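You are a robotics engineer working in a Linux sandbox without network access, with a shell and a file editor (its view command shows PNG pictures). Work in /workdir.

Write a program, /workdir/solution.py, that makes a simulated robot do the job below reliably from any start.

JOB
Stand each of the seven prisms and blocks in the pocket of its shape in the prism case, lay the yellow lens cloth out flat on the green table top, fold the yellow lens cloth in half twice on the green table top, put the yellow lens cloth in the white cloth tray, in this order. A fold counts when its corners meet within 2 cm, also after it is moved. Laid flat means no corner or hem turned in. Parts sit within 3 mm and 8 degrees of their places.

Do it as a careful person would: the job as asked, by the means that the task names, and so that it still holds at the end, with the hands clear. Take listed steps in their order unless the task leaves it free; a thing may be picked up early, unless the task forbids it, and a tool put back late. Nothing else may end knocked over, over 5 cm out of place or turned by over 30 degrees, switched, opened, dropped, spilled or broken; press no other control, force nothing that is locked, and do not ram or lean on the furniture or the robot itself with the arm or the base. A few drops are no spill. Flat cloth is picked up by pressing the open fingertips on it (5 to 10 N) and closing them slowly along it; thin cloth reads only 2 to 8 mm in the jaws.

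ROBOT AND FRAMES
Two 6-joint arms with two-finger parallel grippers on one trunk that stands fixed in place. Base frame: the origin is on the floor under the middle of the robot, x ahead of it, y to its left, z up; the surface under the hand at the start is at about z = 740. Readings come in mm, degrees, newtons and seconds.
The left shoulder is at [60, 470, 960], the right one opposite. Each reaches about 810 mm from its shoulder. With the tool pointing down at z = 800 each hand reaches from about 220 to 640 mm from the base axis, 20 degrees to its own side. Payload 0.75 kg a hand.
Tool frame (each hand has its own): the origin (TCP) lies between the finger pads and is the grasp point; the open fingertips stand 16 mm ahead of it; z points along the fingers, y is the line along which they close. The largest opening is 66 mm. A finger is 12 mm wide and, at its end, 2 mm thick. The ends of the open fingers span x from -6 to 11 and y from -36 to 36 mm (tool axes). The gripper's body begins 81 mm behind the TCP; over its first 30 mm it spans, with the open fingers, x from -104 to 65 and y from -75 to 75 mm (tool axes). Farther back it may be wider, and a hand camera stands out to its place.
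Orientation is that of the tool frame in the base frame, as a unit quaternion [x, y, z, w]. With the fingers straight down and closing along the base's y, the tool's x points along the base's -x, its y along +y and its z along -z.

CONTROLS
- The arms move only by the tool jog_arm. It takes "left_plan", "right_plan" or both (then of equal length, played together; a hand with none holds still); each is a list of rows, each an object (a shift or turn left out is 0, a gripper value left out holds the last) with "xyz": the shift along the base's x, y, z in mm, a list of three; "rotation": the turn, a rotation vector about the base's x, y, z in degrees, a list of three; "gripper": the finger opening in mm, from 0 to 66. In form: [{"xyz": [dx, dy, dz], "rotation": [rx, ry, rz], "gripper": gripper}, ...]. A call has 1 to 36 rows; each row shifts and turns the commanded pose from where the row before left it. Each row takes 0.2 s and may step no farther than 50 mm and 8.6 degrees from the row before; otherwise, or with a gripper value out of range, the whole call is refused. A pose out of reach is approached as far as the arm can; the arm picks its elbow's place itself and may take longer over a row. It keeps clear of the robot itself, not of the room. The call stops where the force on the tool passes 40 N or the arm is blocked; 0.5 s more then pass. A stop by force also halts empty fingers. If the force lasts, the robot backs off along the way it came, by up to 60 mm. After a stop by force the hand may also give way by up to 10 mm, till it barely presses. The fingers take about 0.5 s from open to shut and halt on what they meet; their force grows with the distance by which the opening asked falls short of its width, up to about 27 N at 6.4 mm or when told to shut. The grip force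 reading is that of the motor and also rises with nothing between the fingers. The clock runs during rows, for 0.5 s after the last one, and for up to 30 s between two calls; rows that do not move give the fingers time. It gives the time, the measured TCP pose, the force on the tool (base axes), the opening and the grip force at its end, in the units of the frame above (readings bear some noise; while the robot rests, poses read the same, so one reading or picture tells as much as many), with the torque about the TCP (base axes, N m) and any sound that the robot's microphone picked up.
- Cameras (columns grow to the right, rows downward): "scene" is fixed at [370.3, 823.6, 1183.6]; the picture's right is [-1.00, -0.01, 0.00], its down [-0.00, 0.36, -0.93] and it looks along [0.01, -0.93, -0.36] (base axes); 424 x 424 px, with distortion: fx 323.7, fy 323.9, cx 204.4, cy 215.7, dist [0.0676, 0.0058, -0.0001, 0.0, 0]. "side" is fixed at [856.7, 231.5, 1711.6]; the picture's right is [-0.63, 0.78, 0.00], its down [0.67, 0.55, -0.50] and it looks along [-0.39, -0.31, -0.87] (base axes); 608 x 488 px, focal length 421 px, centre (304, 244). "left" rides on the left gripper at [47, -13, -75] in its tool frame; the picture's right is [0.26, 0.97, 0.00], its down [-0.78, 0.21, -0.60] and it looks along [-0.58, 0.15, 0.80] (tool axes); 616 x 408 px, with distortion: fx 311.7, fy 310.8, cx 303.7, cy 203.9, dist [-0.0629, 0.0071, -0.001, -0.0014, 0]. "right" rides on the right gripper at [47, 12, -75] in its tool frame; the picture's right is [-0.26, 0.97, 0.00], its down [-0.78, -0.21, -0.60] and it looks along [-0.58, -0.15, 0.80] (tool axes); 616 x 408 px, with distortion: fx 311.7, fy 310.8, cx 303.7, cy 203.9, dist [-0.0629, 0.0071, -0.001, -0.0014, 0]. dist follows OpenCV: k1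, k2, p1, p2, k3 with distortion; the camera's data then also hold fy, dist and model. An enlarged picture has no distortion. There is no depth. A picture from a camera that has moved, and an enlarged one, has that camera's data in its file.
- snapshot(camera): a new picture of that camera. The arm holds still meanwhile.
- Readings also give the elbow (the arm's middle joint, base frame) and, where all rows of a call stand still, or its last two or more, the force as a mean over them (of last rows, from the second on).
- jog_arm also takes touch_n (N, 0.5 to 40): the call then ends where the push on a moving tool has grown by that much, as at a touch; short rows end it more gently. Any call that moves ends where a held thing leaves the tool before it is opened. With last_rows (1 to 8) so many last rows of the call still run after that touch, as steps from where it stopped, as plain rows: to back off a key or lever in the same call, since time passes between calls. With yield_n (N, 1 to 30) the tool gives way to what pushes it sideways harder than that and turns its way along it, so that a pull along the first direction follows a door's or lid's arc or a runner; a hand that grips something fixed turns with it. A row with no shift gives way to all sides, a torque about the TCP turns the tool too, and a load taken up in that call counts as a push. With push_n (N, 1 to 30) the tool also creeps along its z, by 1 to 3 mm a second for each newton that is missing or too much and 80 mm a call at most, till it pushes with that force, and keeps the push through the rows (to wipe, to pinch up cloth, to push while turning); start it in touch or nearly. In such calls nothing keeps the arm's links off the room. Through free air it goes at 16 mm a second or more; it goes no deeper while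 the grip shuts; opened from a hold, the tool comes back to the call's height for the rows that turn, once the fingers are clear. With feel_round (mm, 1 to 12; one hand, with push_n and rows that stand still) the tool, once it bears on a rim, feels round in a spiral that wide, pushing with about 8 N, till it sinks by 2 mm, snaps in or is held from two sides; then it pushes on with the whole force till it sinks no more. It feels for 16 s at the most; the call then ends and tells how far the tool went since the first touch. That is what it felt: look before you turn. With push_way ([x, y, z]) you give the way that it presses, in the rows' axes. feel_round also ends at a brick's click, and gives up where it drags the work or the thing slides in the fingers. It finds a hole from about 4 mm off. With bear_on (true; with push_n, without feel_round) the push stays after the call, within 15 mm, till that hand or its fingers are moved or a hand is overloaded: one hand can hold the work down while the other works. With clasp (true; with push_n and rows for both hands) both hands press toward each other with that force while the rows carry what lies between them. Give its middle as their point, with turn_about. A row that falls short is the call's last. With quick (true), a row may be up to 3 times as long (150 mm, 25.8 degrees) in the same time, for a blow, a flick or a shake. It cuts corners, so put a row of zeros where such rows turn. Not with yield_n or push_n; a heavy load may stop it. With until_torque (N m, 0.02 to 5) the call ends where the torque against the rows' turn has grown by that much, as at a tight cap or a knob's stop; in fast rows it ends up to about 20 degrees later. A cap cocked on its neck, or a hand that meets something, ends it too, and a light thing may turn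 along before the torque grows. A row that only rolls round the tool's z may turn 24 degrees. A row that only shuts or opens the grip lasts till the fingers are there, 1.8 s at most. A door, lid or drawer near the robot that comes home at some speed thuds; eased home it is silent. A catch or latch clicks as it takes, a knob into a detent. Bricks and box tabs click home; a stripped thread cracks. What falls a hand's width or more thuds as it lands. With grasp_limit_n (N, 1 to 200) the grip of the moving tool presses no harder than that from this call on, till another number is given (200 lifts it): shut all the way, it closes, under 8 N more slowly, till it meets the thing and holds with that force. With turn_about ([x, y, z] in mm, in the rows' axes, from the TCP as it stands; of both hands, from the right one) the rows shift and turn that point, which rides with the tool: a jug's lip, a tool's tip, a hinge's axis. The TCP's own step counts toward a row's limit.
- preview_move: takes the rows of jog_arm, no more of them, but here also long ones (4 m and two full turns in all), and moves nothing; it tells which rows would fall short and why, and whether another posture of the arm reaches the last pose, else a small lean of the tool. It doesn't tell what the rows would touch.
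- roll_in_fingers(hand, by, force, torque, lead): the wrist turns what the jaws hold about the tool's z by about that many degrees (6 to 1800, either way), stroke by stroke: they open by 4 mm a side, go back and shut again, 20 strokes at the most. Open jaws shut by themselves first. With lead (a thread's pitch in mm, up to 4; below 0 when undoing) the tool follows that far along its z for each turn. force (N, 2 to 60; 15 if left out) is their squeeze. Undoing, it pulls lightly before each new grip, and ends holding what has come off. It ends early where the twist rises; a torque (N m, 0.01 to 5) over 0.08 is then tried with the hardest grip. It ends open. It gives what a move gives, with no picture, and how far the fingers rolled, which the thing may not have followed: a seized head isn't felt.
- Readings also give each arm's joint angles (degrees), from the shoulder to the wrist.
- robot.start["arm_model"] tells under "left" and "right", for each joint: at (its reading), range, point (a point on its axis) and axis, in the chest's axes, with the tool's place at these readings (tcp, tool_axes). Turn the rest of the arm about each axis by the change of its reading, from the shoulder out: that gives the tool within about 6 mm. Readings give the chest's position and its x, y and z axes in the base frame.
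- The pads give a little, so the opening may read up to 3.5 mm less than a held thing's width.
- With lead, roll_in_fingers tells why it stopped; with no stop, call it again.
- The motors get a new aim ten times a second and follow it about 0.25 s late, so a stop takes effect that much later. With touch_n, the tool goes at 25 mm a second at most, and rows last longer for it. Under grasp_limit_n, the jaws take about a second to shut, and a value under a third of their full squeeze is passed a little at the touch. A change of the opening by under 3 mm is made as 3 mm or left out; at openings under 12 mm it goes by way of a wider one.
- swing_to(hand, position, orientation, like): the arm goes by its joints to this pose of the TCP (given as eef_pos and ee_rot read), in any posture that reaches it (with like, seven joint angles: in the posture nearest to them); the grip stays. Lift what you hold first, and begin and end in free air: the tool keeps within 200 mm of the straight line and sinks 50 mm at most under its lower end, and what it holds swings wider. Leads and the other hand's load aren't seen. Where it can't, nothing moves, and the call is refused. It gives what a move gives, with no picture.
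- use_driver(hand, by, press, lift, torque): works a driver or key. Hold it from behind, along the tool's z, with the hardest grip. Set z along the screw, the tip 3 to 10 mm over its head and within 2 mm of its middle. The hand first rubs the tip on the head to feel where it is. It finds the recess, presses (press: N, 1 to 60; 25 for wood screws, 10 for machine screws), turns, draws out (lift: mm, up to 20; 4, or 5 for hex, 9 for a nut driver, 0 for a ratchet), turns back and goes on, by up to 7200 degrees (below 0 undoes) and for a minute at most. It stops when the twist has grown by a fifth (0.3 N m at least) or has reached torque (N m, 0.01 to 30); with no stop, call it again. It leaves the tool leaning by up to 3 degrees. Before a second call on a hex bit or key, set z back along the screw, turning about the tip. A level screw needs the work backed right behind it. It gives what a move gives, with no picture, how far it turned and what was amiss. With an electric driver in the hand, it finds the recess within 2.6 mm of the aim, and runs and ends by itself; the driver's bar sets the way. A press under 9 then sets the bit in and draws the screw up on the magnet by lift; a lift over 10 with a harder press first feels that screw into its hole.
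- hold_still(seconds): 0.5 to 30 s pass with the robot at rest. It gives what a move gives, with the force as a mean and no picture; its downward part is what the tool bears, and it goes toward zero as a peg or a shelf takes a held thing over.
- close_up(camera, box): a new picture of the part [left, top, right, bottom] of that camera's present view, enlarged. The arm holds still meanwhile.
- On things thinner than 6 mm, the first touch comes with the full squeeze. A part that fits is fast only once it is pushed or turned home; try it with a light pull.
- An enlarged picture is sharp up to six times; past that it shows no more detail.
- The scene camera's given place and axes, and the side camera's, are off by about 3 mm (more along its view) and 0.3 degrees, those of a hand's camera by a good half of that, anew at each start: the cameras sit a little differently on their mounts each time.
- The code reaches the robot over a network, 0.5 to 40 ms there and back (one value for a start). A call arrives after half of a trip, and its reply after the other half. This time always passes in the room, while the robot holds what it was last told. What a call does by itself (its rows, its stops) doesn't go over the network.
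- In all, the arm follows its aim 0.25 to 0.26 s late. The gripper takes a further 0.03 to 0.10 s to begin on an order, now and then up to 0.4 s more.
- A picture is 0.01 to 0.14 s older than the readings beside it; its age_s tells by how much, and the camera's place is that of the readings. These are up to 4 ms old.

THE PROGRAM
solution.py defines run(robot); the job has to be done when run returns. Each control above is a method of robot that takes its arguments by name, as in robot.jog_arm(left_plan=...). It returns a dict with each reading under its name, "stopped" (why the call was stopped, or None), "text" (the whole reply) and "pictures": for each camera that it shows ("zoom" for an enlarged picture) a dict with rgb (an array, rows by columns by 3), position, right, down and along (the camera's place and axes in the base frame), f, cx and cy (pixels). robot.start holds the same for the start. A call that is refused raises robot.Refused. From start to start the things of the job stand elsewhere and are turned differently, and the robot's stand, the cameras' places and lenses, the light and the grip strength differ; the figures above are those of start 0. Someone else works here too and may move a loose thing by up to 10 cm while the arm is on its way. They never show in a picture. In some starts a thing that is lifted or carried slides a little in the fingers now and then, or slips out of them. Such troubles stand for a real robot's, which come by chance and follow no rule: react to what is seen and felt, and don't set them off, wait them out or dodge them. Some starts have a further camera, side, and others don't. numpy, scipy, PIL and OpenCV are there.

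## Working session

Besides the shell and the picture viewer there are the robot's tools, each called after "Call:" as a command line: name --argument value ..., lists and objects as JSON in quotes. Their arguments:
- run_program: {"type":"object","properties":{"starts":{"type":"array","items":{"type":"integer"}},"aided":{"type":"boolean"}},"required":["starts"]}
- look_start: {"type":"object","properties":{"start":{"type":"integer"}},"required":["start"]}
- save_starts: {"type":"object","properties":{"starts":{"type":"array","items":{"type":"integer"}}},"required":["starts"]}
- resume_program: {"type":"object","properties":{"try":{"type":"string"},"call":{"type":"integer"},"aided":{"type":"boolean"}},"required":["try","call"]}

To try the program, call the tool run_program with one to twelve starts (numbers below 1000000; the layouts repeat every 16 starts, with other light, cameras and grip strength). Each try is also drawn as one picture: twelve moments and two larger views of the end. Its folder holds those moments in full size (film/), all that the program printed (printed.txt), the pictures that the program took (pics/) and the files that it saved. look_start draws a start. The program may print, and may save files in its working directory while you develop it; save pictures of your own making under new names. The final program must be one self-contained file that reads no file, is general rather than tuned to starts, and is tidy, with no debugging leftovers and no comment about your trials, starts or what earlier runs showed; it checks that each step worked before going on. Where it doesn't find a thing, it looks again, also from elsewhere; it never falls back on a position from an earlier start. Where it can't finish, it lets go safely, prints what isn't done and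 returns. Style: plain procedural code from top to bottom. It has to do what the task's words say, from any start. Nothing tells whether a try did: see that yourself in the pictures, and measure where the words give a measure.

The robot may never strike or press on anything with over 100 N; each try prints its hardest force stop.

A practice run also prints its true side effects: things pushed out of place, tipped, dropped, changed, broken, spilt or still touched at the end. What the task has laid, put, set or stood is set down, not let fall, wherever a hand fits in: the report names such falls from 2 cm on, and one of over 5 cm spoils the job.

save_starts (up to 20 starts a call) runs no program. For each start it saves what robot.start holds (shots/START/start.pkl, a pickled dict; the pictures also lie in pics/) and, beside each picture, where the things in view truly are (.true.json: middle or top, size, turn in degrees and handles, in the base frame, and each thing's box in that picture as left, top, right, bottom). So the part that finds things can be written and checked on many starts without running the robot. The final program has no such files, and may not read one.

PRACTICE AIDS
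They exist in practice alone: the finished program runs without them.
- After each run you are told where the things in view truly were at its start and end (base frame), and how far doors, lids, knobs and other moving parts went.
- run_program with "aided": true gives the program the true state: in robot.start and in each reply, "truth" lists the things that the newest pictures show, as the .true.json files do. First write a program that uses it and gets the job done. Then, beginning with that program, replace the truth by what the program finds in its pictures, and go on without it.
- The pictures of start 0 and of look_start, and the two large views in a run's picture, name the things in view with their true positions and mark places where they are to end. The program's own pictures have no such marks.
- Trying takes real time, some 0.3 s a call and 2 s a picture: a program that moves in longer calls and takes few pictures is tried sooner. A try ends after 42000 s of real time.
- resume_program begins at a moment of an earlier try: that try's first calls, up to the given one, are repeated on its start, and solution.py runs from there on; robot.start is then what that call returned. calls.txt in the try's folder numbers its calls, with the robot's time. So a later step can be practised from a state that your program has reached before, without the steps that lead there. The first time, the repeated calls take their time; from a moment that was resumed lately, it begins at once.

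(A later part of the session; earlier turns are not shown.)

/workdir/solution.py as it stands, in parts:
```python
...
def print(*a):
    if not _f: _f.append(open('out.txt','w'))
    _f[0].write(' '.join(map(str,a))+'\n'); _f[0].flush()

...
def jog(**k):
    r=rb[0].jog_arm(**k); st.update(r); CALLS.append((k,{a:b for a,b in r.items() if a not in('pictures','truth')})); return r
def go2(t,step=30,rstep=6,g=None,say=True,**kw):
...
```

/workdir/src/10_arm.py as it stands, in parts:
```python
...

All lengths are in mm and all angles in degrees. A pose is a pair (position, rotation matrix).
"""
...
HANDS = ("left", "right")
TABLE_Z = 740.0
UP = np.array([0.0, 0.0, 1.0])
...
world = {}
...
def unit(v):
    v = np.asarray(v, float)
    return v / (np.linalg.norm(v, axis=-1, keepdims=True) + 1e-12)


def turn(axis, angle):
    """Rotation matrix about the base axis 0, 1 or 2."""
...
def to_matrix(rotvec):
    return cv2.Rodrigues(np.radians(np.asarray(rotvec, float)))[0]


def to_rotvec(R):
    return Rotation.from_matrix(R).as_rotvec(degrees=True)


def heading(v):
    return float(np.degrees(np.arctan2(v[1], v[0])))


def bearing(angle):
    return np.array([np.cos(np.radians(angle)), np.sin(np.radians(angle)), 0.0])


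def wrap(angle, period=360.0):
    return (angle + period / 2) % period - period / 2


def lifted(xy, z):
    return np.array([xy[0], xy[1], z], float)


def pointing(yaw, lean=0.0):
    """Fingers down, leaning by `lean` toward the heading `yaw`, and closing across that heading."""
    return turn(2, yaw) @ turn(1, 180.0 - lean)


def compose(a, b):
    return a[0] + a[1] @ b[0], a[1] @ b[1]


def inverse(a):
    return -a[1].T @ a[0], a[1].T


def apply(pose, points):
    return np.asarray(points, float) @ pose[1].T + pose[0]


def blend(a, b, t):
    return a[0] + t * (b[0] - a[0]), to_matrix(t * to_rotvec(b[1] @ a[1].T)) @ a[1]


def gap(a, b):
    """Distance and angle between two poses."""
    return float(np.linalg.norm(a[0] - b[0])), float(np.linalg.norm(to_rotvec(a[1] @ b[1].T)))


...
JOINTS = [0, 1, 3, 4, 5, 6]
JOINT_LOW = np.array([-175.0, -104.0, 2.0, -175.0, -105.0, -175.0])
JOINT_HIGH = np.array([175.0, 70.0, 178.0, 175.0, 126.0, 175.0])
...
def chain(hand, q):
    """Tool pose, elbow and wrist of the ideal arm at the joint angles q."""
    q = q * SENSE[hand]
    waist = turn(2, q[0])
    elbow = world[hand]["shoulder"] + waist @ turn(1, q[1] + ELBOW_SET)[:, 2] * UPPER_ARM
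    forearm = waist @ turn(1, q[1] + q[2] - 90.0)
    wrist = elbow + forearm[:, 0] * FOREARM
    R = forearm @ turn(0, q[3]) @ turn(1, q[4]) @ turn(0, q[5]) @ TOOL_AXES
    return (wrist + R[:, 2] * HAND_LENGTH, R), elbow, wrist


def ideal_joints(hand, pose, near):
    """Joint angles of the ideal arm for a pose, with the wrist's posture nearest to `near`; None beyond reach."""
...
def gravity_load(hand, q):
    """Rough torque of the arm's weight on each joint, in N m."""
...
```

```bash
cd /workdir; cat >> src/10_arm.py <<'EOF'


# The calibration of an arm: joint zeros, joint flex, shift and tilt of its foot, shift and tilt of its camera.
ZEROS, FLEX, FOOT_SHIFT, FOOT_TILT, LENS_SHIFT, LENS_TILT = (
    slice(0, 6), slice(6, 12), slice(12, 15), slice(15, 18), slice(18, 21), slice(21, 24))
CALIBRATION_SPREAD = np.array([1.0, 0.8, 0.8, 3.0, 2.0, 3.0] + [0.01, 0.06, 0.1, 0.5, 0.5, 0.01]
                              + [1.0] * 3 + [0.3] * 3 + [2.0] * 3 + [0.2] * 3)


def foot_pose(hand, calibration):
    R, shoulder = to_matrix(calibration[FOOT_TILT]), world[hand]["shoulder"]
    return shoulder - R @ shoulder + calibration[FOOT_SHIFT], R


def tool_at(hand, q, calibration=None, load=None):
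    """Where the tool truly is when the joints read q."""
    c = world[hand]["calibration"] if calibration is None else calibration
    load = gravity_load(hand, q) if load is None else load
    return compose(foot_pose(hand, c), chain(hand, q + c[ZEROS] + c[FLEX] * load)[0])


def camera_mount(hand, calibration=None):
    c = world[hand]["calibration"] if calibration is None else calibration
    position, R = world[hand]["mount"]
    return position + c[LENS_SHIFT], to_matrix(c[LENS_TILT]) @ R


def joints_for(hand, pose, near=None, margin=2.0):
    """Joint readings that truly bring the tool to a pose; None if it is out of reach."""
    c = world[hand]["calibration"]
    near = world[hand]["q"] if near is None else near
    q = ideal_joints(hand, compose(inverse(foot_pose(hand, c)), pose), near + c[ZEROS])
    if q is None:
        return None
    q = q - c[ZEROS] - c[FLEX] * gravity_load(hand, q - c[ZEROS])
    room = np.array([1.0, 1.0, 4.0, 3.0, 2.0, 3.0]) * margin
    return q if np.all((q > JOINT_LOW + room) & (q < JOINT_HIGH - room)) else None


def tool(hand):
    return tool_at(hand, world[hand]["q"])


def opening(hand):
    return world["readings"][hand + "_opening"]


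def read_joints(hand, readings):
    """Joint angles, sharpened with the finer readings of the elbow and the tool."""
    q = np.array(readings[hand + "_joint angles"], float)[JOINTS]
    R = Rotation.from_quat(readings[hand + "_ee_rot"]).as_matrix()

    def misfit(x):
        (position, axes), elbow, _ = chain(hand, x)
        twist = axes @ R.T
        return np.r_[(x - q) / 0.04, (position - readings[hand + "_eef_pos"]) / 0.15,
                     (elbow - readings[hand + "_elbow"]) / 0.2, (twist - twist.T)[[2, 0, 1], [1, 2, 0]] / 0.0016]

    r = misfit(q)
    slope = np.array([(misfit(q + 0.01 * e) - r) / 0.01 for e in np.eye(6)]).T
    return q - np.linalg.lstsq(slope, r, rcond=None)[0]
EOF
cat > src/20_move.py <<'EOF'


# ---------------------------------------------------------------- moving the arms

# A joint rests short of its command: its weight sags it, and friction holds it anywhere in a band.
# An arm's "slack" tells where in that band each joint is, from -1 to 1.
SAG = np.array([0.0, 0.17, 0.125, 0.5, 0.6, 0.0])
BAND = np.array([0.17, 0.40, 0.45, 0.22, 0.30, 0.20])
BAND_PER_LOAD = np.array([0.0, 0.09, 0.0, 0.0, 0.0, 0.0])


def friction_band(hand, q):
    return BAND + BAND_PER_LOAD * np.abs(gravity_load(hand, q))


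def command_for(hand, q, slack):
    return q - SAG * gravity_load(hand, q) + slack * friction_band(hand, q)


def take_readings(reply, commands=None):
    """Note a reply; `commands` holds the last joint command of each hand that was moved."""
    world["readings"] = reply
    for hand in HANDS:
        arm = world[hand]
        q = read_joints(hand, reply)
        if commands and hand in commands:
            slack = (commands[hand] - command_for(hand, q, 0.0)) / friction_band(hand, q)
            arm["slack"] = np.clip(slack, -1.0, 1.0)
        arm["q"] = q
    return reply


def rows_along(hand, path):
    """The rows that lead the joints through `path`, and the last joint command."""
    arm = world[hand]
    q, slack = arm["q"], arm["slack"]
    command = command_for(hand, q, slack)
    pose, rows = chain(hand, command)[0], []
    for target in path:
        moving = np.abs(target - q) > 0.03
        slack, q = np.where(moving, np.sign(target - q), slack), np.where(moving, target, q)
        command = command_for(hand, target, slack)
        ahead = chain(hand, command)[0]
        rows.append({"xyz": ahead[0] - pose[0], "rotation": to_rotvec(ahead[1] @ pose[1].T)})
        pose = ahead
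    return rows, command


def within_row_limits(rows):
    """Carry what exceeds a row's limits over to the next row."""
    shift, twist, result = np.zeros(3), np.eye(3), []
    for row in rows:
        shift, twist = shift + row["xyz"], to_matrix(row["rotation"]) @ twist
        step = shift * min(1.0, 49.0 / (np.linalg.norm(shift) + 1e-9))
        rotvec = to_rotvec(twist)
        rotvec *= min(1.0, 8.5 / (np.linalg.norm(rotvec) + 1e-9))
        shift, twist = shift - step, twist @ to_matrix(-rotvec)
        result.append(dict(row, xyz=step.tolist(), rotation=rotvec.tolist()))
    return result


def follow(paths, grips=None, **options):
    """Lead one or both hands through joint paths of equal length; `grips` gives openings row by row."""
    count = len(next(iter(paths.values())))
    for first in range(0, count, 36):
        plans, commands = {}, {}
        for hand, path in paths.items():
            rows, commands[hand] = rows_along(hand, path[first:first + 36])
            for row, grip in zip(rows, (grips or {}).get(hand, [])[first:first + 36]):
                row["gripper"] = float(np.clip(grip, 0.0, 66.0))
            plans[hand + "_plan"] = within_row_limits(rows)
        reply = take_readings(world["robot"].jog_arm(**plans, **options), commands)
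        if reply["stopped"]:
            return False
    return True


def pace(tracks, speed):
    """Rows for dense joint tracks of equal length: at most `speed` mm a row, easing in and out."""
    effort = 0.0
    for hand, track in tracks.items():
        poses = [chain(hand, q)[0] for q in track]
        steps = np.array([gap(a, b) for a, b in zip(poses, poses[1:])])
        swing = np.abs(np.diff(track, axis=0)).max(axis=1)
        effort = np.maximum(effort, np.max([steps[:, 0] / speed, steps[:, 1] / 7.0, swing / 12.0], axis=0))
    marks = np.r_[0.0, np.cumsum(effort + 1e-9)]
    count = int(np.ceil(marks[-1])) + (2 if marks[-1] > 1.0 else 1 if marks[-1] > 0.3 else 0)
    weights = np.minimum(np.minimum(np.arange(1, count + 1) / 2.0, np.arange(count, 0, -1) / 2.5), 1.0)
    at = np.cumsum(weights) / weights.sum() * marks[-1]
    return {hand: np.array([np.interp(at, marks, joint) for joint in np.array(track).T]).T
            for hand, track in tracks.items()}


def straight_track(hand, poses, q=None, steps=8):
    """Joints along straight lines through `poses`, from q on; None where the arm cannot follow them."""
    track = [world[hand]["q"] if q is None else q]
    for goal in poses:
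        origin = tool_at(hand, track[-1])
        for t in np.arange(1, steps + 1) / steps:
            ahead = joints_for(hand, blend(origin, goal, t), track[-1], margin=0.5)
            if ahead is None or np.abs(ahead - track[-1]).max() > 60.0:
                return None
            track.append(ahead)
    return np.array(track)


def move(goals, speed=30.0, grips=None, **options):
    """Move hands in straight lines through their lists of poses. Tells whether they got through."""
    tracks = {hand: straight_track(hand, poses) for hand, poses in goals.items()}
    if any(track is None for track in tracks.values()):
        return False
    return follow(pace(tracks, speed), {hand: [grip] for hand, grip in (grips or {}).items()}, **options)


def settle(goals, tolerance=1.0, tries=3):
    """Bring hands to their poses, correcting until they are within `tolerance`."""
    for _ in range(tries):
        off = {hand: [pose] for hand, pose in goals.items()
               if np.max(np.array(gap(tool(hand), pose)) / [1.0, 0.6]) > tolerance}
        if not off or not move(off, speed=15.0):
            break
    return all(gap(tool(hand), pose)[0] < 3.0 * tolerance for hand, pose in goals.items())


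def set_grips(grips, rows=1, **options):
    """Open or shut fingers, evenly over some rows, with the arms at rest."""
    plans = {hand + "_plan": [{"gripper": float(np.clip(g, 0.0, 66.0))}
                              for g in np.linspace(opening(hand), grip, rows + 1)[1:]]
             for hand, grip in grips.items()}
    return take_readings(world["robot"].jog_arm(**plans, **options))


# Points of the hand's outline in the tool frame: fingertips, body, camera and wrist.
HAND_OUTLINE = np.array([[x, y, 16.0] for x in (-6, 8) for y in (-36, 36)]
                        + [[x, y, -81.0] for x in (-35, 35) for y in (-75, 75)]
                        + [[65.0, y, -81.0] for y in (-22, 22)]
                        + [[x, y, z] for x, z in ((-104, -100), (-135, -135)) for y in (-25, 25)]
                        + [[0.0, 0.0, -200.0]])


def lowest_point(pose):
    return apply(pose, HAND_OUTLINE)[:, 2].min()


def swing_track(hand, goal, floor):
    """Joints from here to the joints `goal`, arched so that the whole hand stays above `floor`."""
    q = world[hand]["q"]
    floor = min(floor, lowest_point(tool(hand)), lowest_point(tool_at(hand, goal)))
    track = np.linspace(q, goal, 25)
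    for way in track[1:-1]:
        for _ in range(6):
            pose = tool_at(hand, way)
            lack = floor - lowest_point(pose)
            if lack < 1.0:
                break
            way[1] -= np.degrees(lack / np.linalg.norm((pose[0] - world[hand]["shoulder"])[:2]))
    return track


def swing(hand, goal, floor=TABLE_Z + 70.0, speed=45.0, grip=None):
    """Take a hand through free air to the joints `goal`. Tells whether it arrived."""
    for _ in range(2):
        follow(pace({hand: swing_track(hand, goal, floor)}, speed), None if grip is None else {hand: [grip]})
        if gap(tool(hand), tool_at(hand, goal))[0] < 15.0 and np.abs(world[hand]["q"] - goal).max() < 25.0:
            return True
    return False
EOF
cat > src/30_see.py <<'EOF'


# ---------------------------------------------------------------- pictures

def as_view(picture):
    """A picture free of distortion, with its camera's pose and lens."""
    rgb, focal = np.asarray(picture["rgb"]), float(picture["f"])
    centre = np.array([picture["cx"], picture["cy"]]) - 0.5
    if picture.get("dist") is not None:
        lens = np.array([[focal, 0, centre[0]], [0, picture.get("fy", focal), centre[1]], [0, 0, 1.0]])
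        plain = np.array([[focal, 0, centre[0]], [0, focal, centre[1]], [0, 0, 1.0]])
        maps = cv2.initUndistortRectifyMap(lens, np.asarray(picture["dist"], float), None, plain,
                                           rgb.shape[1::-1], cv2.CV_32FC1)
        rgb = cv2.remap(rgb, *maps, cv2.INTER_CUBIC, borderMode=cv2.BORDER_REPLICATE)
    u, _, vt = np.linalg.svd(np.array([picture["right"], picture["down"], picture["along"]], float).T)
    return {"rgb": rgb.astype(np.float32), "focal": focal, "centre": centre,
            "pose": (np.array(picture["position"], float), u @ vt)}


def project(view, points):
    local = (np.asarray(points, float) - view["pose"][0]) @ view["pose"][1]
    return local[..., :2] / np.maximum(local[..., 2:], 1e-3) * view["focal"] + view["centre"]


def on_plane(view, pixels, z):
    """Where the rays through these pixels meet the height z."""
    flat = (np.asarray(pixels, float) - view["centre"]) / view["focal"]
    rays = np.concatenate([flat, np.ones_like(flat[..., :1])], axis=-1) @ view["pose"][1].T
    return view["pose"][0] + rays * (z - view["pose"][0][2]) / np.minimum(rays[..., 2:], -1e-3)


def inside(view, pixels, border=0.0):
    height, width = view["rgb"].shape[:2]
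    return np.all((pixels >= border) & (pixels <= np.array([width, height]) - 1 - border), axis=-1)


def sample(image, pixels):
    """Values of an image at a two-dimensional array of pixels; zero outside."""
    pixels = np.clip(pixels, -1e4, 1e4).astype(np.float32)
    return cv2.remap(image.astype(np.float32, copy=False), pixels[..., 0], pixels[..., 1], cv2.INTER_LINEAR)


def bare_view(camera):
    """What a camera would see now, without taking the picture."""
    view = dict(world["lenses"][camera])
    if camera in HANDS:
        view["pose"] = compose(tool(camera), camera_mount(camera))
    return view


def look(camera, around=None):
    """Take a picture, enlarged on the points `around` if any are given."""
    whole, box = bare_view(camera), None
    if around is not None:
        size, pixels = np.array(whole["rgb"].shape[1::-1]), project(whole, around)
        low, high = np.clip(pixels.min(axis=0), 0, size), np.clip(pixels.max(axis=0), 0, size)
        half = size * max(((high - low) / size).max(), 1 / 6) / 2
        middle = np.clip((low + high) / 2, half, size - half)
        if half[0] < 0.42 * size[0]:
            box = [int(round(v)) for v in np.r_[middle - half, middle + half]]
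    if box is None:
        view = as_view(world["robot"].snapshot(camera=camera)["pictures"][camera])
    else:
        view = as_view(world["robot"].close_up(camera=camera, box=box)["pictures"]["zoom"])
    view["camera"] = camera
    if camera in HANDS:
        view.update(pose=whole["pose"], q=world[camera]["q"].copy(), opening=opening(camera))
    return view


def grid_on(low, high, step, z):
    """Points on a level plane: rows run along y, columns along x."""
    x, y = np.meshgrid(np.arange(low[0], high[0], step), np.arange(low[1], high[1], step))
    return np.stack([x, y, np.full_like(x, z)], axis=-1)


def box_corners(centre, half):
    return np.asarray(centre, float) + np.array(list(itertools.product((-1, 1), repeat=3))) * half


def edge_normals(view, points, tangents):
    """Pixels of points on edges, and the edges' normals in the picture."""
    pixels = project(view, points)
    along = unit(project(view, points + 0.1 * tangents) - pixels)
    return pixels, np.c_[-along[:, 1], along[:, 0]]


def edge_slopes(view, points, normals, pivot):
    """How far points move along their normals, in pixels, for a shift (mm) and turn (degrees) about `pivot`."""
    position, R = view["pose"]
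    local = (points - position) @ R
    depth = local[:, 2:]
    per_mm = np.c_[normals, -(normals * local[:, :2]).sum(axis=1, keepdims=True) / depth] @ R.T * view["focal"] / depth
    return np.c_[per_mm, np.radians(np.cross(points - pivot, per_mm))]


def strongest_step(strength, offsets):
    """For each row of edge strengths: the offset of its peak, to a fraction of a pixel, and the peak's height."""
    peak, height = strength.argmax(axis=1), strength.max(axis=1)
    close = np.abs(offsets - offsets[peak][:, None]) < 1.6
    weight = np.clip(strength - 0.6 * height[:, None], 0, None) * close + 1e-9
    return (weight * offsets).sum(axis=1) / weight.sum(axis=1), height * (peak > 0) * (peak < len(offsets) - 1)


def robust_step(slopes, misses, scale, prior):
    """Least squares that shrugs off misses well beyond `scale`. Gives the step and its information."""
    step = np.zeros(slopes.shape[1])
    for width in (3.0, 2.0, 1.4, 1.0, 1.0):
        weight = 1.0 / (1.0 + ((misses - slopes @ step) / (width * scale)) ** 2) ** 2
        information = slopes.T @ (slopes * weight[:, None]) + prior
        step = np.linalg.solve(information, slopes.T @ (weight * misses))
    return step, information


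def nudged(pose, step):
    return pose[0] + step[:3], to_matrix(step[3:]) @ pose[1]


def viewpoint(hand, target, distance, direction, pixel=(300, 150), roll=None):
    """Joints that put `target` at that pixel of the hand's camera, seen as nearly as possible from
    `distance` along `direction`. `roll` asks for a heading of the tool. None if there are none."""
    lens, mount, best = world["lenses"][hand], camera_mount(hand), (np.inf, None)
    ray = mount[1] @ unit(np.r_[(np.array(pixel) - lens["centre"]) / lens["focal"], 1.0])
    away = unit(lifted(target - world[hand]["shoulder"], 0.0))
    for give in (0.0, 0.15, 0.3, 0.5, 0.8, 1.2):
        sight = unit(unit(direction) + give * away)
        base = Rotation.align_vectors([sight], [ray])[0].as_matrix()
        for spin in range(0, 360, 20):
            R = to_matrix(sight * spin) @ base
            pose = (target - sight * distance * (1 + 0.3 * give) - R @ mount[0], R)
            q = joints_for(hand, pose, np.array([0, 0, 0, 0, 90.0, 0]), margin=3.0)
            if q is None or q[4] < 12.0 or lowest_point(pose) < TABLE_Z + 75.0 or pose[0][0] < 240.0:
                continue
            cost = 200.0 * give + 0.25 * np.abs(q - world[hand]["q"]).max() + 0.1 * abs(q[3])
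            cost += 0.0 if roll is None else abs(wrap(heading(R[:, 1]) - 90.0 - roll))
            best = min(best, (cost, q), key=lambda option: option[0])
    return best[1]
EOF
cat > src/40_case.py <<'EOF'


# ---------------------------------------------------------------- the prisms' shapes and the case

def arc(radius, first, last, count):
    return np.array([bearing(a)[:2] * radius for a in np.linspace(first, last, count)])


# End faces, counter-clockwise about the middle of their bounding box, as they lie in the case.
OUTLINES = {
    "triangular prism": np.array([[-20, -17.32], [20, -17.32], [0, 17.32]]),
    "half round block": arc(27, 0, 180, 13) - [0, 13.5],
    "right angle prism": np.array([[-18.0, -18], [18, -18], [-18, 18]]),
    "oblong block": np.array([[-11.0, -23], [11, -23], [11, 23], [-11, 23]]),
    "round rod lens": arc(13, 0, 345, 24),
    "splitter cube": np.array([[-12.5, -12.5], [12.5, -12.5], [12.5, 12.5], [-12.5, 12.5]]),
    "trapezoid prism": np.array([[-26.0, -10], [26, -10], [12, 10], [-12, 10]]),
}
POCKETS = {
    "triangular prism": (-88.0, 37.77), "half round block": (-5.0, 37.5), "right angle prism": (86.0, 36.0),
    "oblong block": (-94.0, -36.0), "round rod lens": (-40.0, -34.0), "splitter cube": (17.0, -34.0),
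    "trapezoid prism": (85.0, -34.0),
}
PRISM_LENGTH, POCKET_PLAY, POCKET_DEPTH = 30.0, 0.9, 12.0
FOAM_Z = TABLE_Z + 18.0
FOAM = np.array([[-120.0, -70], [120, -70], [120, 70], [-120, 70]])
CASE_HALF = np.array([127.0, 77.0, 1.0])


def grown(outline, by):
    edges = unit(np.roll(outline, -1, axis=0) - outline)
    out = np.c_[edges[:, 1], -edges[:, 0]]
    before = np.roll(out, 1, axis=0)
    return outline + by * (out + before) / (1 + (out * before).sum(axis=1, keepdims=True))


def along_outline(outline, spacing, inset):
    """Points and tangents along the sides of a level outline, keeping off its corners."""
    points, tangents = [], []
    for a, b in zip(outline, np.roll(outline, -1, axis=0)):
        length = np.linalg.norm(b - a)
        for s in np.linspace(inset, length - inset, int(length / spacing)) if length > 9 else [length / 2]:
            points.append(lifted(a + (b - a) * s / length, 0.0))
            tangents.append(lifted((b - a) / length, 0.0))
    return np.array(points), np.array(tangents)


def pocket_outline(name):
    return grown(OUTLINES[name], POCKET_PLAY) + POCKETS[name]


def foam_mask(rgb):
    r, g, b = np.moveaxis(cv2.GaussianBlur(rgb, (0, 0), 1.0), -1, 0)
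    return (b > 1.12 * g) & (b > 1.12 * r) & (b > 24) & (r > 0.36 * b)


def red_mask(rgb):
    r, g, b = np.moveaxis(cv2.GaussianBlur(rgb, (0, 0), 1.0), -1, 0)
    return (r > 1.45 * g) & (r > 1.4 * b) & (r > 35) & (g < 1.5 * b)


def find_case(view):
    """A rough pose of the case in a picture, by matching its pattern on the foam's plane; None if absent."""
    step, half = 3.0, 50
    foam, red = foam_mask(view["rgb"]), red_mask(view["rgb"])
    if foam.sum() < 300:
        return None
    grid = grid_on((100, -700), (1100, 1100), step, FOAM_Z)
    pixels = project(view, grid)
    bright = sample(view["rgb"].mean(axis=2), pixels) > 70
    foam, red = sample(foam, pixels), sample(red, pixels)
    evidence = (foam - red - 0.5 * bright * (1 - foam) * (1 - red)).astype(np.float32)
    density = cv2.blur(foam, (31, 31)) * np.sqrt(cv2.blur(red, (61, 61)).clip(1e-4))
    row, column = np.clip(np.unravel_index(density.argmax(), density.shape), 95, np.array(density.shape) - 96)
    window, best = evidence[row - 95:row + 96, column - 95:column + 96], (0.0, None)
    for yaw in range(0, 360, 4):
        pattern = np.zeros((2 * half + 1, 2 * half + 1), np.float32)
        for outline, value in [(grown(FOAM, 18), -1), (FOAM, 1)] + [(pocket_outline(n), -3) for n in POCKETS]:
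            corners = (outline @ turn(2, yaw)[:2, :2].T / step + half) * 16
            cv2.fillPoly(pattern, [corners.round().astype(np.int32)], value, shift=4)
        _, score, _, (x, y) = cv2.minMaxLoc(cv2.matchTemplate(window, pattern, cv2.TM_CCORR))
        if score > best[0]:
            best = (score, (grid[row - 95 + y + half, column - 95 + x + half], turn(2, yaw)))
    return best[1] if best[0] > 1000 else None


def track_case(view, pose, reach=8.0, filled=(), hidden=None):
    """Fit the case to the foam's edges, searching up to `reach` mm from `pose`.
    Gives its pose, that pose's information, and the number of edge points that agree; or None."""
    rims = [along_outline(pocket_outline(name), 3.0, 2.5) for name in POCKETS if name not in filled]
    border = along_outline(grown(FOAM, -0.2)[::-1], 5.0, 4.0)
    points, tangents = (np.concatenate(part) for part in zip(*rims, border))
    blueness = cv2.GaussianBlur(view["rgb"] @ np.float32([-0.36, -0.1, 1.0]), (0, 0), 0.7)
    foam = foam_mask(view["rgb"]).astype(np.float32)
    hidden = np.zeros(foam.shape, np.float32) if hidden is None else hidden.astype(np.float32)
    span = max(reach * view["focal"] / np.linalg.norm(pose[0] - view["pose"][0]), 3.0)
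    for span in np.r_[np.geomspace(span, 3.0, 1 + int(np.log2(span / 3.0) * 1.5)), 2.5]:
        spots = apply(pose, points)
        pixels, normals = edge_normals(view, spots, tangents @ pose[1].T)
        offsets = np.arange(-span, span + 0.01, 0.5)
        line = pixels[:, None] + offsets[:, None] * normals[:, None]
        ahead = normals[:, None]
        outer, inner = sample(blueness, line + ahead), sample(blueness, line - ahead)
        usable = (sample(foam, line + 3 * ahead) > 0.5) & inside(view, line, 3.0) & (sample(hidden, line) < 0.01)
        misses, height = strongest_step((outer - inner) * usable, offsets)
        seen = height > 0.3 * np.median(blueness[foam > 0]) if foam.any() else height > np.inf
        if seen.sum() < 25:
            return None
        slopes = edge_slopes(view, spots[seen], normals[seen], pose[0])
        step, information = robust_step(slopes, misses[seen], max(span / 5.0, 0.7), np.eye(6) * 0.02)
        pose = nudged(pose, step)
    agree = int((np.abs(misses[seen] - slopes @ step) < 0.8).sum())
    return (pose, information, agree) if agree > max(0.6 * seen.sum(), 30) else None


# ---------------------------------------------------------------- calibration

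def note_sighting(view, fit):
    """Keep the case's pose relative to a hand's camera, with how well it is known."""
    pose, information, _ = fit
    arm = np.cross(np.eye(3), pose[0] - view["pose"][0]).T * np.radians(1.0)
    lever = np.block([[np.eye(3), arm], [np.zeros((3, 3)), np.eye(3)]])
    spread = np.linalg.inv(information) * 1.0 + lever @ np.diag([0.4 ** 2] * 3 + [0.08 ** 2] * 3) @ lever.T
    world["sightings"].append({
        "hand": view["camera"], "q": view["q"], "load": gravity_load(view["camera"], view["q"]),
        "case": compose(inverse(view["pose"]), pose), "stay": world["stay"],
        "weight": np.linalg.inv(np.linalg.cholesky(spread))})


def calibrate(hands):
    """Fit the arms' calibrations so that all sightings show the case level on the table, in one place
    for each of its stays."""
    sightings = [s for s in world["sightings"] if s["hand"] in hands]
    stays, size = sorted({s["stay"] for s in sightings}), len(CALIBRATION_SPREAD)

    def seen_at(s, calibration):
        hand = s["hand"]
        camera = compose(tool_at(hand, s["q"], calibration, s["load"]), camera_mount(hand, calibration))
        return compose(camera, s["case"])

    def misfit(s, calibration, place):
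        position, R = seen_at(s, calibration)
        twist = R @ turn(2, -place[2])
        angles = np.degrees((twist - twist.T)[[2, 0, 1], [1, 2, 0]] / 2)
        return s["weight"] @ np.r_[position - lifted(place, FOAM_Z), angles]

    firsts = [seen_at(s, world[s["hand"]]["calibration"])
              for s in (next(s for s in sightings if s["stay"] == stay) for stay in stays)]
    x = np.concatenate([world[hand]["calibration"] for hand in hands]
                       + [[p[0], p[1], heading(R[:, 0])] for p, R in firsts])
    prior = np.r_[np.tile(CALIBRATION_SPREAD ** -2.0, len(hands)), np.zeros(3 * len(stays))]
    for _ in range(4):
        information, pull = np.diag(prior + 1e-6), -prior * x
        for s in sightings:
            own = np.r_[hands.index(s["hand"]) * size + np.arange(size),
                        len(hands) * size + 3 * stays.index(s["stay"]) + np.arange(3)]
            r = misfit(s, x[own[:size]], x[own[size:]])
            slopes = np.array([misfit(s, y[:size], y[size:]) - r for y in x[own] + 0.01 * np.eye(size + 3)]).T / 0.01
            s["misfit"] = np.linalg.norm(r)
            trust = min(1.0, 5.0 / s["misfit"])
            information[np.ix_(own, own)] += trust * slopes.T @ slopes
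            pull[own] -= trust * slopes.T @ r
        step = np.linalg.solve(information, pull)
        x = x + step
        if np.abs(step).max() < 0.3:
            break
    for i, hand in enumerate(hands):
        world[hand]["calibration"] = x[i * size:(i + 1) * size]
    world["case"] = (lifted(x[-3:], FOAM_Z), turn(2, x[-1]))
EOF
cat > src/90_start.py <<'EOF'


# ---------------------------------------------------------------- the job

def wake_up(robot):
    start = robot.start
    world.update(robot=robot, sightings=[], stay=0, case=None,
                 lenses={camera: as_view(picture) for camera, picture in start["pictures"].items()})
    for hand in HANDS:
        shoulder = np.array(start["arm_model"][hand]["point"][1]) + [0.0, 0.0, start["chest position"][2]]
        world[hand] = {"shoulder": shoulder, "calibration": np.zeros(len(CALIBRATION_SPREAD)), "slack": np.zeros(6)}
        world[hand]["q"] = read_joints(hand, start)
        world[hand]["mount"] = compose(inverse(tool(hand)), world["lenses"][hand]["pose"])
    take_readings(start)
EOF
cat > dev/hooks.py <<'EOF'


# ================= DEV HOOKS (not in the final program)
import pickle as _pk, time as _tm, traceback as _tb
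_out=[]; VIEWS=[]; MOVES=[]; TRUTH={}
def log(*a):
    if not _out: _out.append(open('out.txt','w'))
    np.set_printoptions(precision=2,suppress=True,linewidth=200)
    _out[0].write('[%d %.0fs] '%(_Rob.n,world.get('readings',{}).get('clock',0))+' '.join(('%.2f'%x if isinstance(x,float) else str(x)) for x in a)+'\n'); _out[0].flush()
class _Rob:
    n=0
    def __init__(s,r): s.r=r; s.start=r.start; s.Refused=r.Refused; s.note(r.start)
    def note(s,o):
        for t in o.get('truth') or []: TRUTH[t['name']]=t
    def __getattr__(s,name):
        def f(**k):
            o=getattr(s.r,name)(**k); _Rob.n+=1; s.note(o)
            if o.get('stopped'): log('STOPPED',name,o['stopped'][:150])
            for key in o:
                if 'short' in key: log('SHORT',key,str(o[key])[:150])
            return o
        return f
_look=look
def look(camera,around=None):
    v=_look(camera,around); v['n']=_Rob.n
    VIEWS.append(dict(v,rgb=cv2.imencode('.png',v['rgb'].astype(np.uint8))[1],tag=world.get('tag'),truth=dict(TRUTH)))
    return v
_follow=follow
def follow(paths,grips=None,**o):
    before={h:(world[h]['q'].copy(),world[h]['slack'].copy()) for h in paths}
    r=_follow(paths,grips,**o)
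    for h in paths: MOVES.append((h,before[h],np.array(paths[h]),world[h]['q'].copy(),r,o))
    return r
def dump():
    _pk.dump(dict(views=VIEWS,moves=MOVES,world={k:v for k,v in world.items() if k not in('robot','readings')},truth=TRUTH),open('log.pkl','wb'))
def dev_run(robot,fn):
    try: fn(_Rob(robot))
    except Exception: log(_tb.format_exc()); raise
    finally: log('cpu',_tm.process_time()); dump()
EOF
cat > dev/e4.py <<'EOF'
def main(robot):
    wake_up(robot)
    v=look('scene'); c=find_case(v); log('scene case',c and (c[0],heading(c[1][:,0])))
    v=look('scene',apply(c,box_corners([0,0,0],CASE_HALF+15))); f=track_case(v,c,12); log('track',f and (f[0][0],heading(f[0][1][:,0]),f[2]))
    if f: c=(lifted(f[0][0],FOAM_Z),turn(2,heading(f[0][1][:,0])))
    world['case']=c
    park={h:joints_for(h,(world[h]['shoulder']+[300,0,60],pointing(0))) for h in HANDS}
    swing('right',park['right'],grip=66)
    for hand in HANDS:
        out=heading(c[0]-world[hand]['shoulder']); far=max(0,np.linalg.norm((c[0]-world[hand]['shoulder'])[:2])-600)
        for k,(dist,tilt,az,roll) in enumerate([(300,20,0,0),(260,30,-70,-60),(330,10,0,-80),(260,50,-20,-10),(260,30,70,60),(330,10,0,80),(400,35,0,30),(230,20,0,0),(300,45,40,-40),(300,45,-40,50),(280,25,10,100),(280,25,-10,-100)]):
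            d=-UP*np.cos(np.radians(tilt))+bearing(out+az)*np.sin(np.radians(tilt))
            q=viewpoint(hand,world['case'][0],dist+far*.8,d,(300,170),out+roll)
            if q is None: log(hand,k,'no view'); continue
            ok=swing(hand,q,grip=66)
            world['tag']='cal'
            v=look(hand,apply(world['case'],box_corners([0,0,0],CASE_HALF+(30 if k<2 else 5))))
            g=find_case(v) if k<2 else world['case']
            f=g and track_case(v,g,12)
            log(hand,k,ok,q.round(),'err',(world[hand]['q']-q),gap(tool(hand),tool_at(hand,q)),f and (f[2],np.array(gap(f[0],world['case']))))
            if f:
                note_sighting(v,f); t=_tm.time(); calibrate(['left'] if hand=='left' else ['left','right'])
        log(world[hand]['calibration'],world['case'][0],heading(world['case'][1][:,0]),np.array([s['misfit'] for s in world['sightings']]).round(1),_tm.time()-t)
        if hand=='right': swing(hand,park[hand]); break
        pad=np.array(TRUTH['black pad']['centre'])+[25,0,12]
        world['tag']='survey'
        for tilt,az,roll,off in [(0,0,90,0),(0,0,-90,0),(30,0,0,0),(30,90,90,0),(30,-90,-90,0),(20,180,0,0)]:
            d=-UP*np.cos(np.radians(tilt))+bearing(az)*np.sin(np.radians(tilt))
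            q=viewpoint(hand,pad,330,d,(300,180),roll)
            if q is None: log('no survey view',tilt,az); continue
            swing(hand,q); look(hand); look(hand,box_corners(pad,[80,150,15]))
        world['tag']='near'
        for n in OUTLINES:
            p=np.array(TRUTH[n]['centre'])
            for tilt,az in [(0,0),(35,50),(35,-70)]:
                d=-UP*np.cos(np.radians(tilt))+bearing(az)*np.sin(np.radians(tilt))
                q=viewpoint(hand,p,200,d,(300,130))
                if q is None: continue
                swing(hand,q); world['tag']='near '+n; look(hand,box_corners(p,[32,32,18]))
        # fine moves
        P=(lifted(world['case'][0],830)-[60,0,0],pointing(out,20)); q=joints_for(hand,P); swing(hand,q); rng=np.random.default_rng(0); E=[]
        for i in range(24):
            G=nudged(P,rng.normal(0,1,6)*[1.5,1.5,1.5,.4,.4,.6]*(1 if i%6 else 8)); move({hand:[G]},speed=15); E.append(gap(tool(hand),G)[0])
        log('fine',np.array(E).round(1))
        swing(hand,joints_for(hand,(world[hand]['shoulder']+[250,150,80],pointing(30))))
def run(robot): dev_run(robot,main)
EOF
cat > dev/mk.sh <<'EOF'
#!/bin/bash
cd /workdir; cat src/*.py dev/hooks.py "$@" > solution.py; python3 -m py_compile solution.py
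EOF
chmod +x dev/mk.sh; dev/mk.sh dev/e4.py
cat > dev/off.py <<'EOF'
import glob,pickle,sys,time,json
exec(''.join(open(f).read() for f in sorted(glob.glob('/workdir/src/*.py'))))
np.set_printoptions(precision=2,suppress=True,linewidth=200)
class Fake:
    def __init__(s,n): s.start=pickle.load(open(f'/workdir/shots/{n%16}/start.pkl','rb'))
def truth0(n): return {t['name']:t for t in json.load(open(f'/workdir/shots/{n%16}/pics/000_side.true.json'))['things']}
def load(run):
    L=pickle.load(open(f'/workdir/runs/{run}/log.pkl','rb')); world.update(L['world'])
    return L
def dec(v): return dict(v,rgb=cv2.imdecode(v['rgb'],1).astype(np.float32))
def show(ims,cols,w=None,fn='/workdir/v/a.png'):
    ims=[np.clip(i,0,255).astype(np.uint8) for i in ims]; ims=[np.dstack([i]*3) if i.ndim==2 else i for i in ims]
    w=w or 1800//cols; h=int(w*ims[0].shape[0]/ims[0].shape[1]); o=[]
    for im in ims:
        s=min(w/im.shape[1],h/im.shape[0]); im=cv2.resize(im,None,fx=s,fy=s,interpolation=cv2.INTER_AREA)[:h,:w]; b=np.zeros((h,w,3),np.uint8); b[:im.shape[0],:im.shape[1]]=im; o.append(b)
    while len(o)%cols: o.append(np.zeros((h,w,3),np.uint8))
    cv2.imwrite(fn,np.vstack([np.hstack(o[i:i+cols]) for i in range(0,len(o),cols)])[:,:,::-1])
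EOF
cat > dev/t1.py <<'EOF'
exec(open('dev/off.py').read())
for s in range(16):
    wake_up(Fake(s)); T=truth0(s)['prism case']; o=[]
    for cam in('scene','left'):
        v=world['lenses'][cam]; t=time.time(); c=find_case(v); t1=time.time()-t
        f=c and track_case(v,c,12)
        o+=[cam,c and ((c[0]-T['centre'])[:2],wrap(heading(c[1][:,0])-T['yaw'])),f and f[2]]
    q=world['left']['q']; print(s,*o,round(t1,2),abs(joints_for('left',tool('left'))-q).max()<1e-6,abs(joints_for('right',tool('right'))-world['right']['q']).max()<1e-6)
t=time.time(); print(viewpoint('left',np.array([590,200,758.]),300,-UP,roll=0),time.time()-t)
EOF
python3 dev/t1.py
```

```text
0 scene (array([ 3., -7.]), -0.9999999999999716) 318 left (array([-24., -19.]), 3.0) 393 0.16 True True
1 scene (array([0., 3.]), -2.0) 382 left (array([18., 24.]), -2.0) 279 0.16 True True
2 scene (array([0., 7.]), 1.0) 329 left (array([-27.,  25.]), 5.0) 393 0.16 True True
3 scene (array([ 0., -8.]), 1.0) 327 left (array([15.,  1.]), 1.0) 345 0.17 True True
4 scene (array([-1.,  3.]), 1.9999999999999716) 376 left (array([  8., -15.]), -2.0) 362 0.17 True True
5 scene (array([-1., 11.]), 0.0) 352 left (array([ 26., -16.]), -4.0) 375 0.18 True True
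6 scene (array([-4.,  9.]), 2.0) 362 left (array([-19., -15.]), 2.0) 261 0.16 True True
7 scene (array([8., 3.]), 2.0) 339 left (array([-7., -6.]), 2.0) 312 0.15 True True
8 scene (array([-1., 12.]), 0.0) 348 left (array([-16.,   0.]), 0.0) 338 0.15 True True
9 scene (array([-13.,  24.]), -1.0) 305 left (array([-7., -6.]), 3.0) 364 0.16 True True
10 scene (array([1., 5.]), -1.0000000000000284) 332 left (array([1., 5.]), -1.0000000000000284) 350 0.16 True True
11 scene (array([-12.,   3.]), 3.0) 258 left (array([-3., 18.]), 3.0) 373 0.15 True True
12 scene (array([-10.,   2.]), -1.0) 370 left (array([-22.,  -4.]), 2.9999999999999716) 367 0.15 True True
13 scene (array([-3., 18.]), 0.0) 284 left (array([ 27., -18.]), -4.0) 319 0.15 True True
14 scene (array([-1.,  7.]), 1.0) 337 left (array([ -7., -23.]), -3.0) 220 0.15 True True
15 scene (array([-2.,  8.]), 2.0) 306 left (array([10., -7.]), 2.0) 396 0.15 True True
[ 21.31  48.9   27.87  14.15 110.58  14.94] 0.017139911651611328
```

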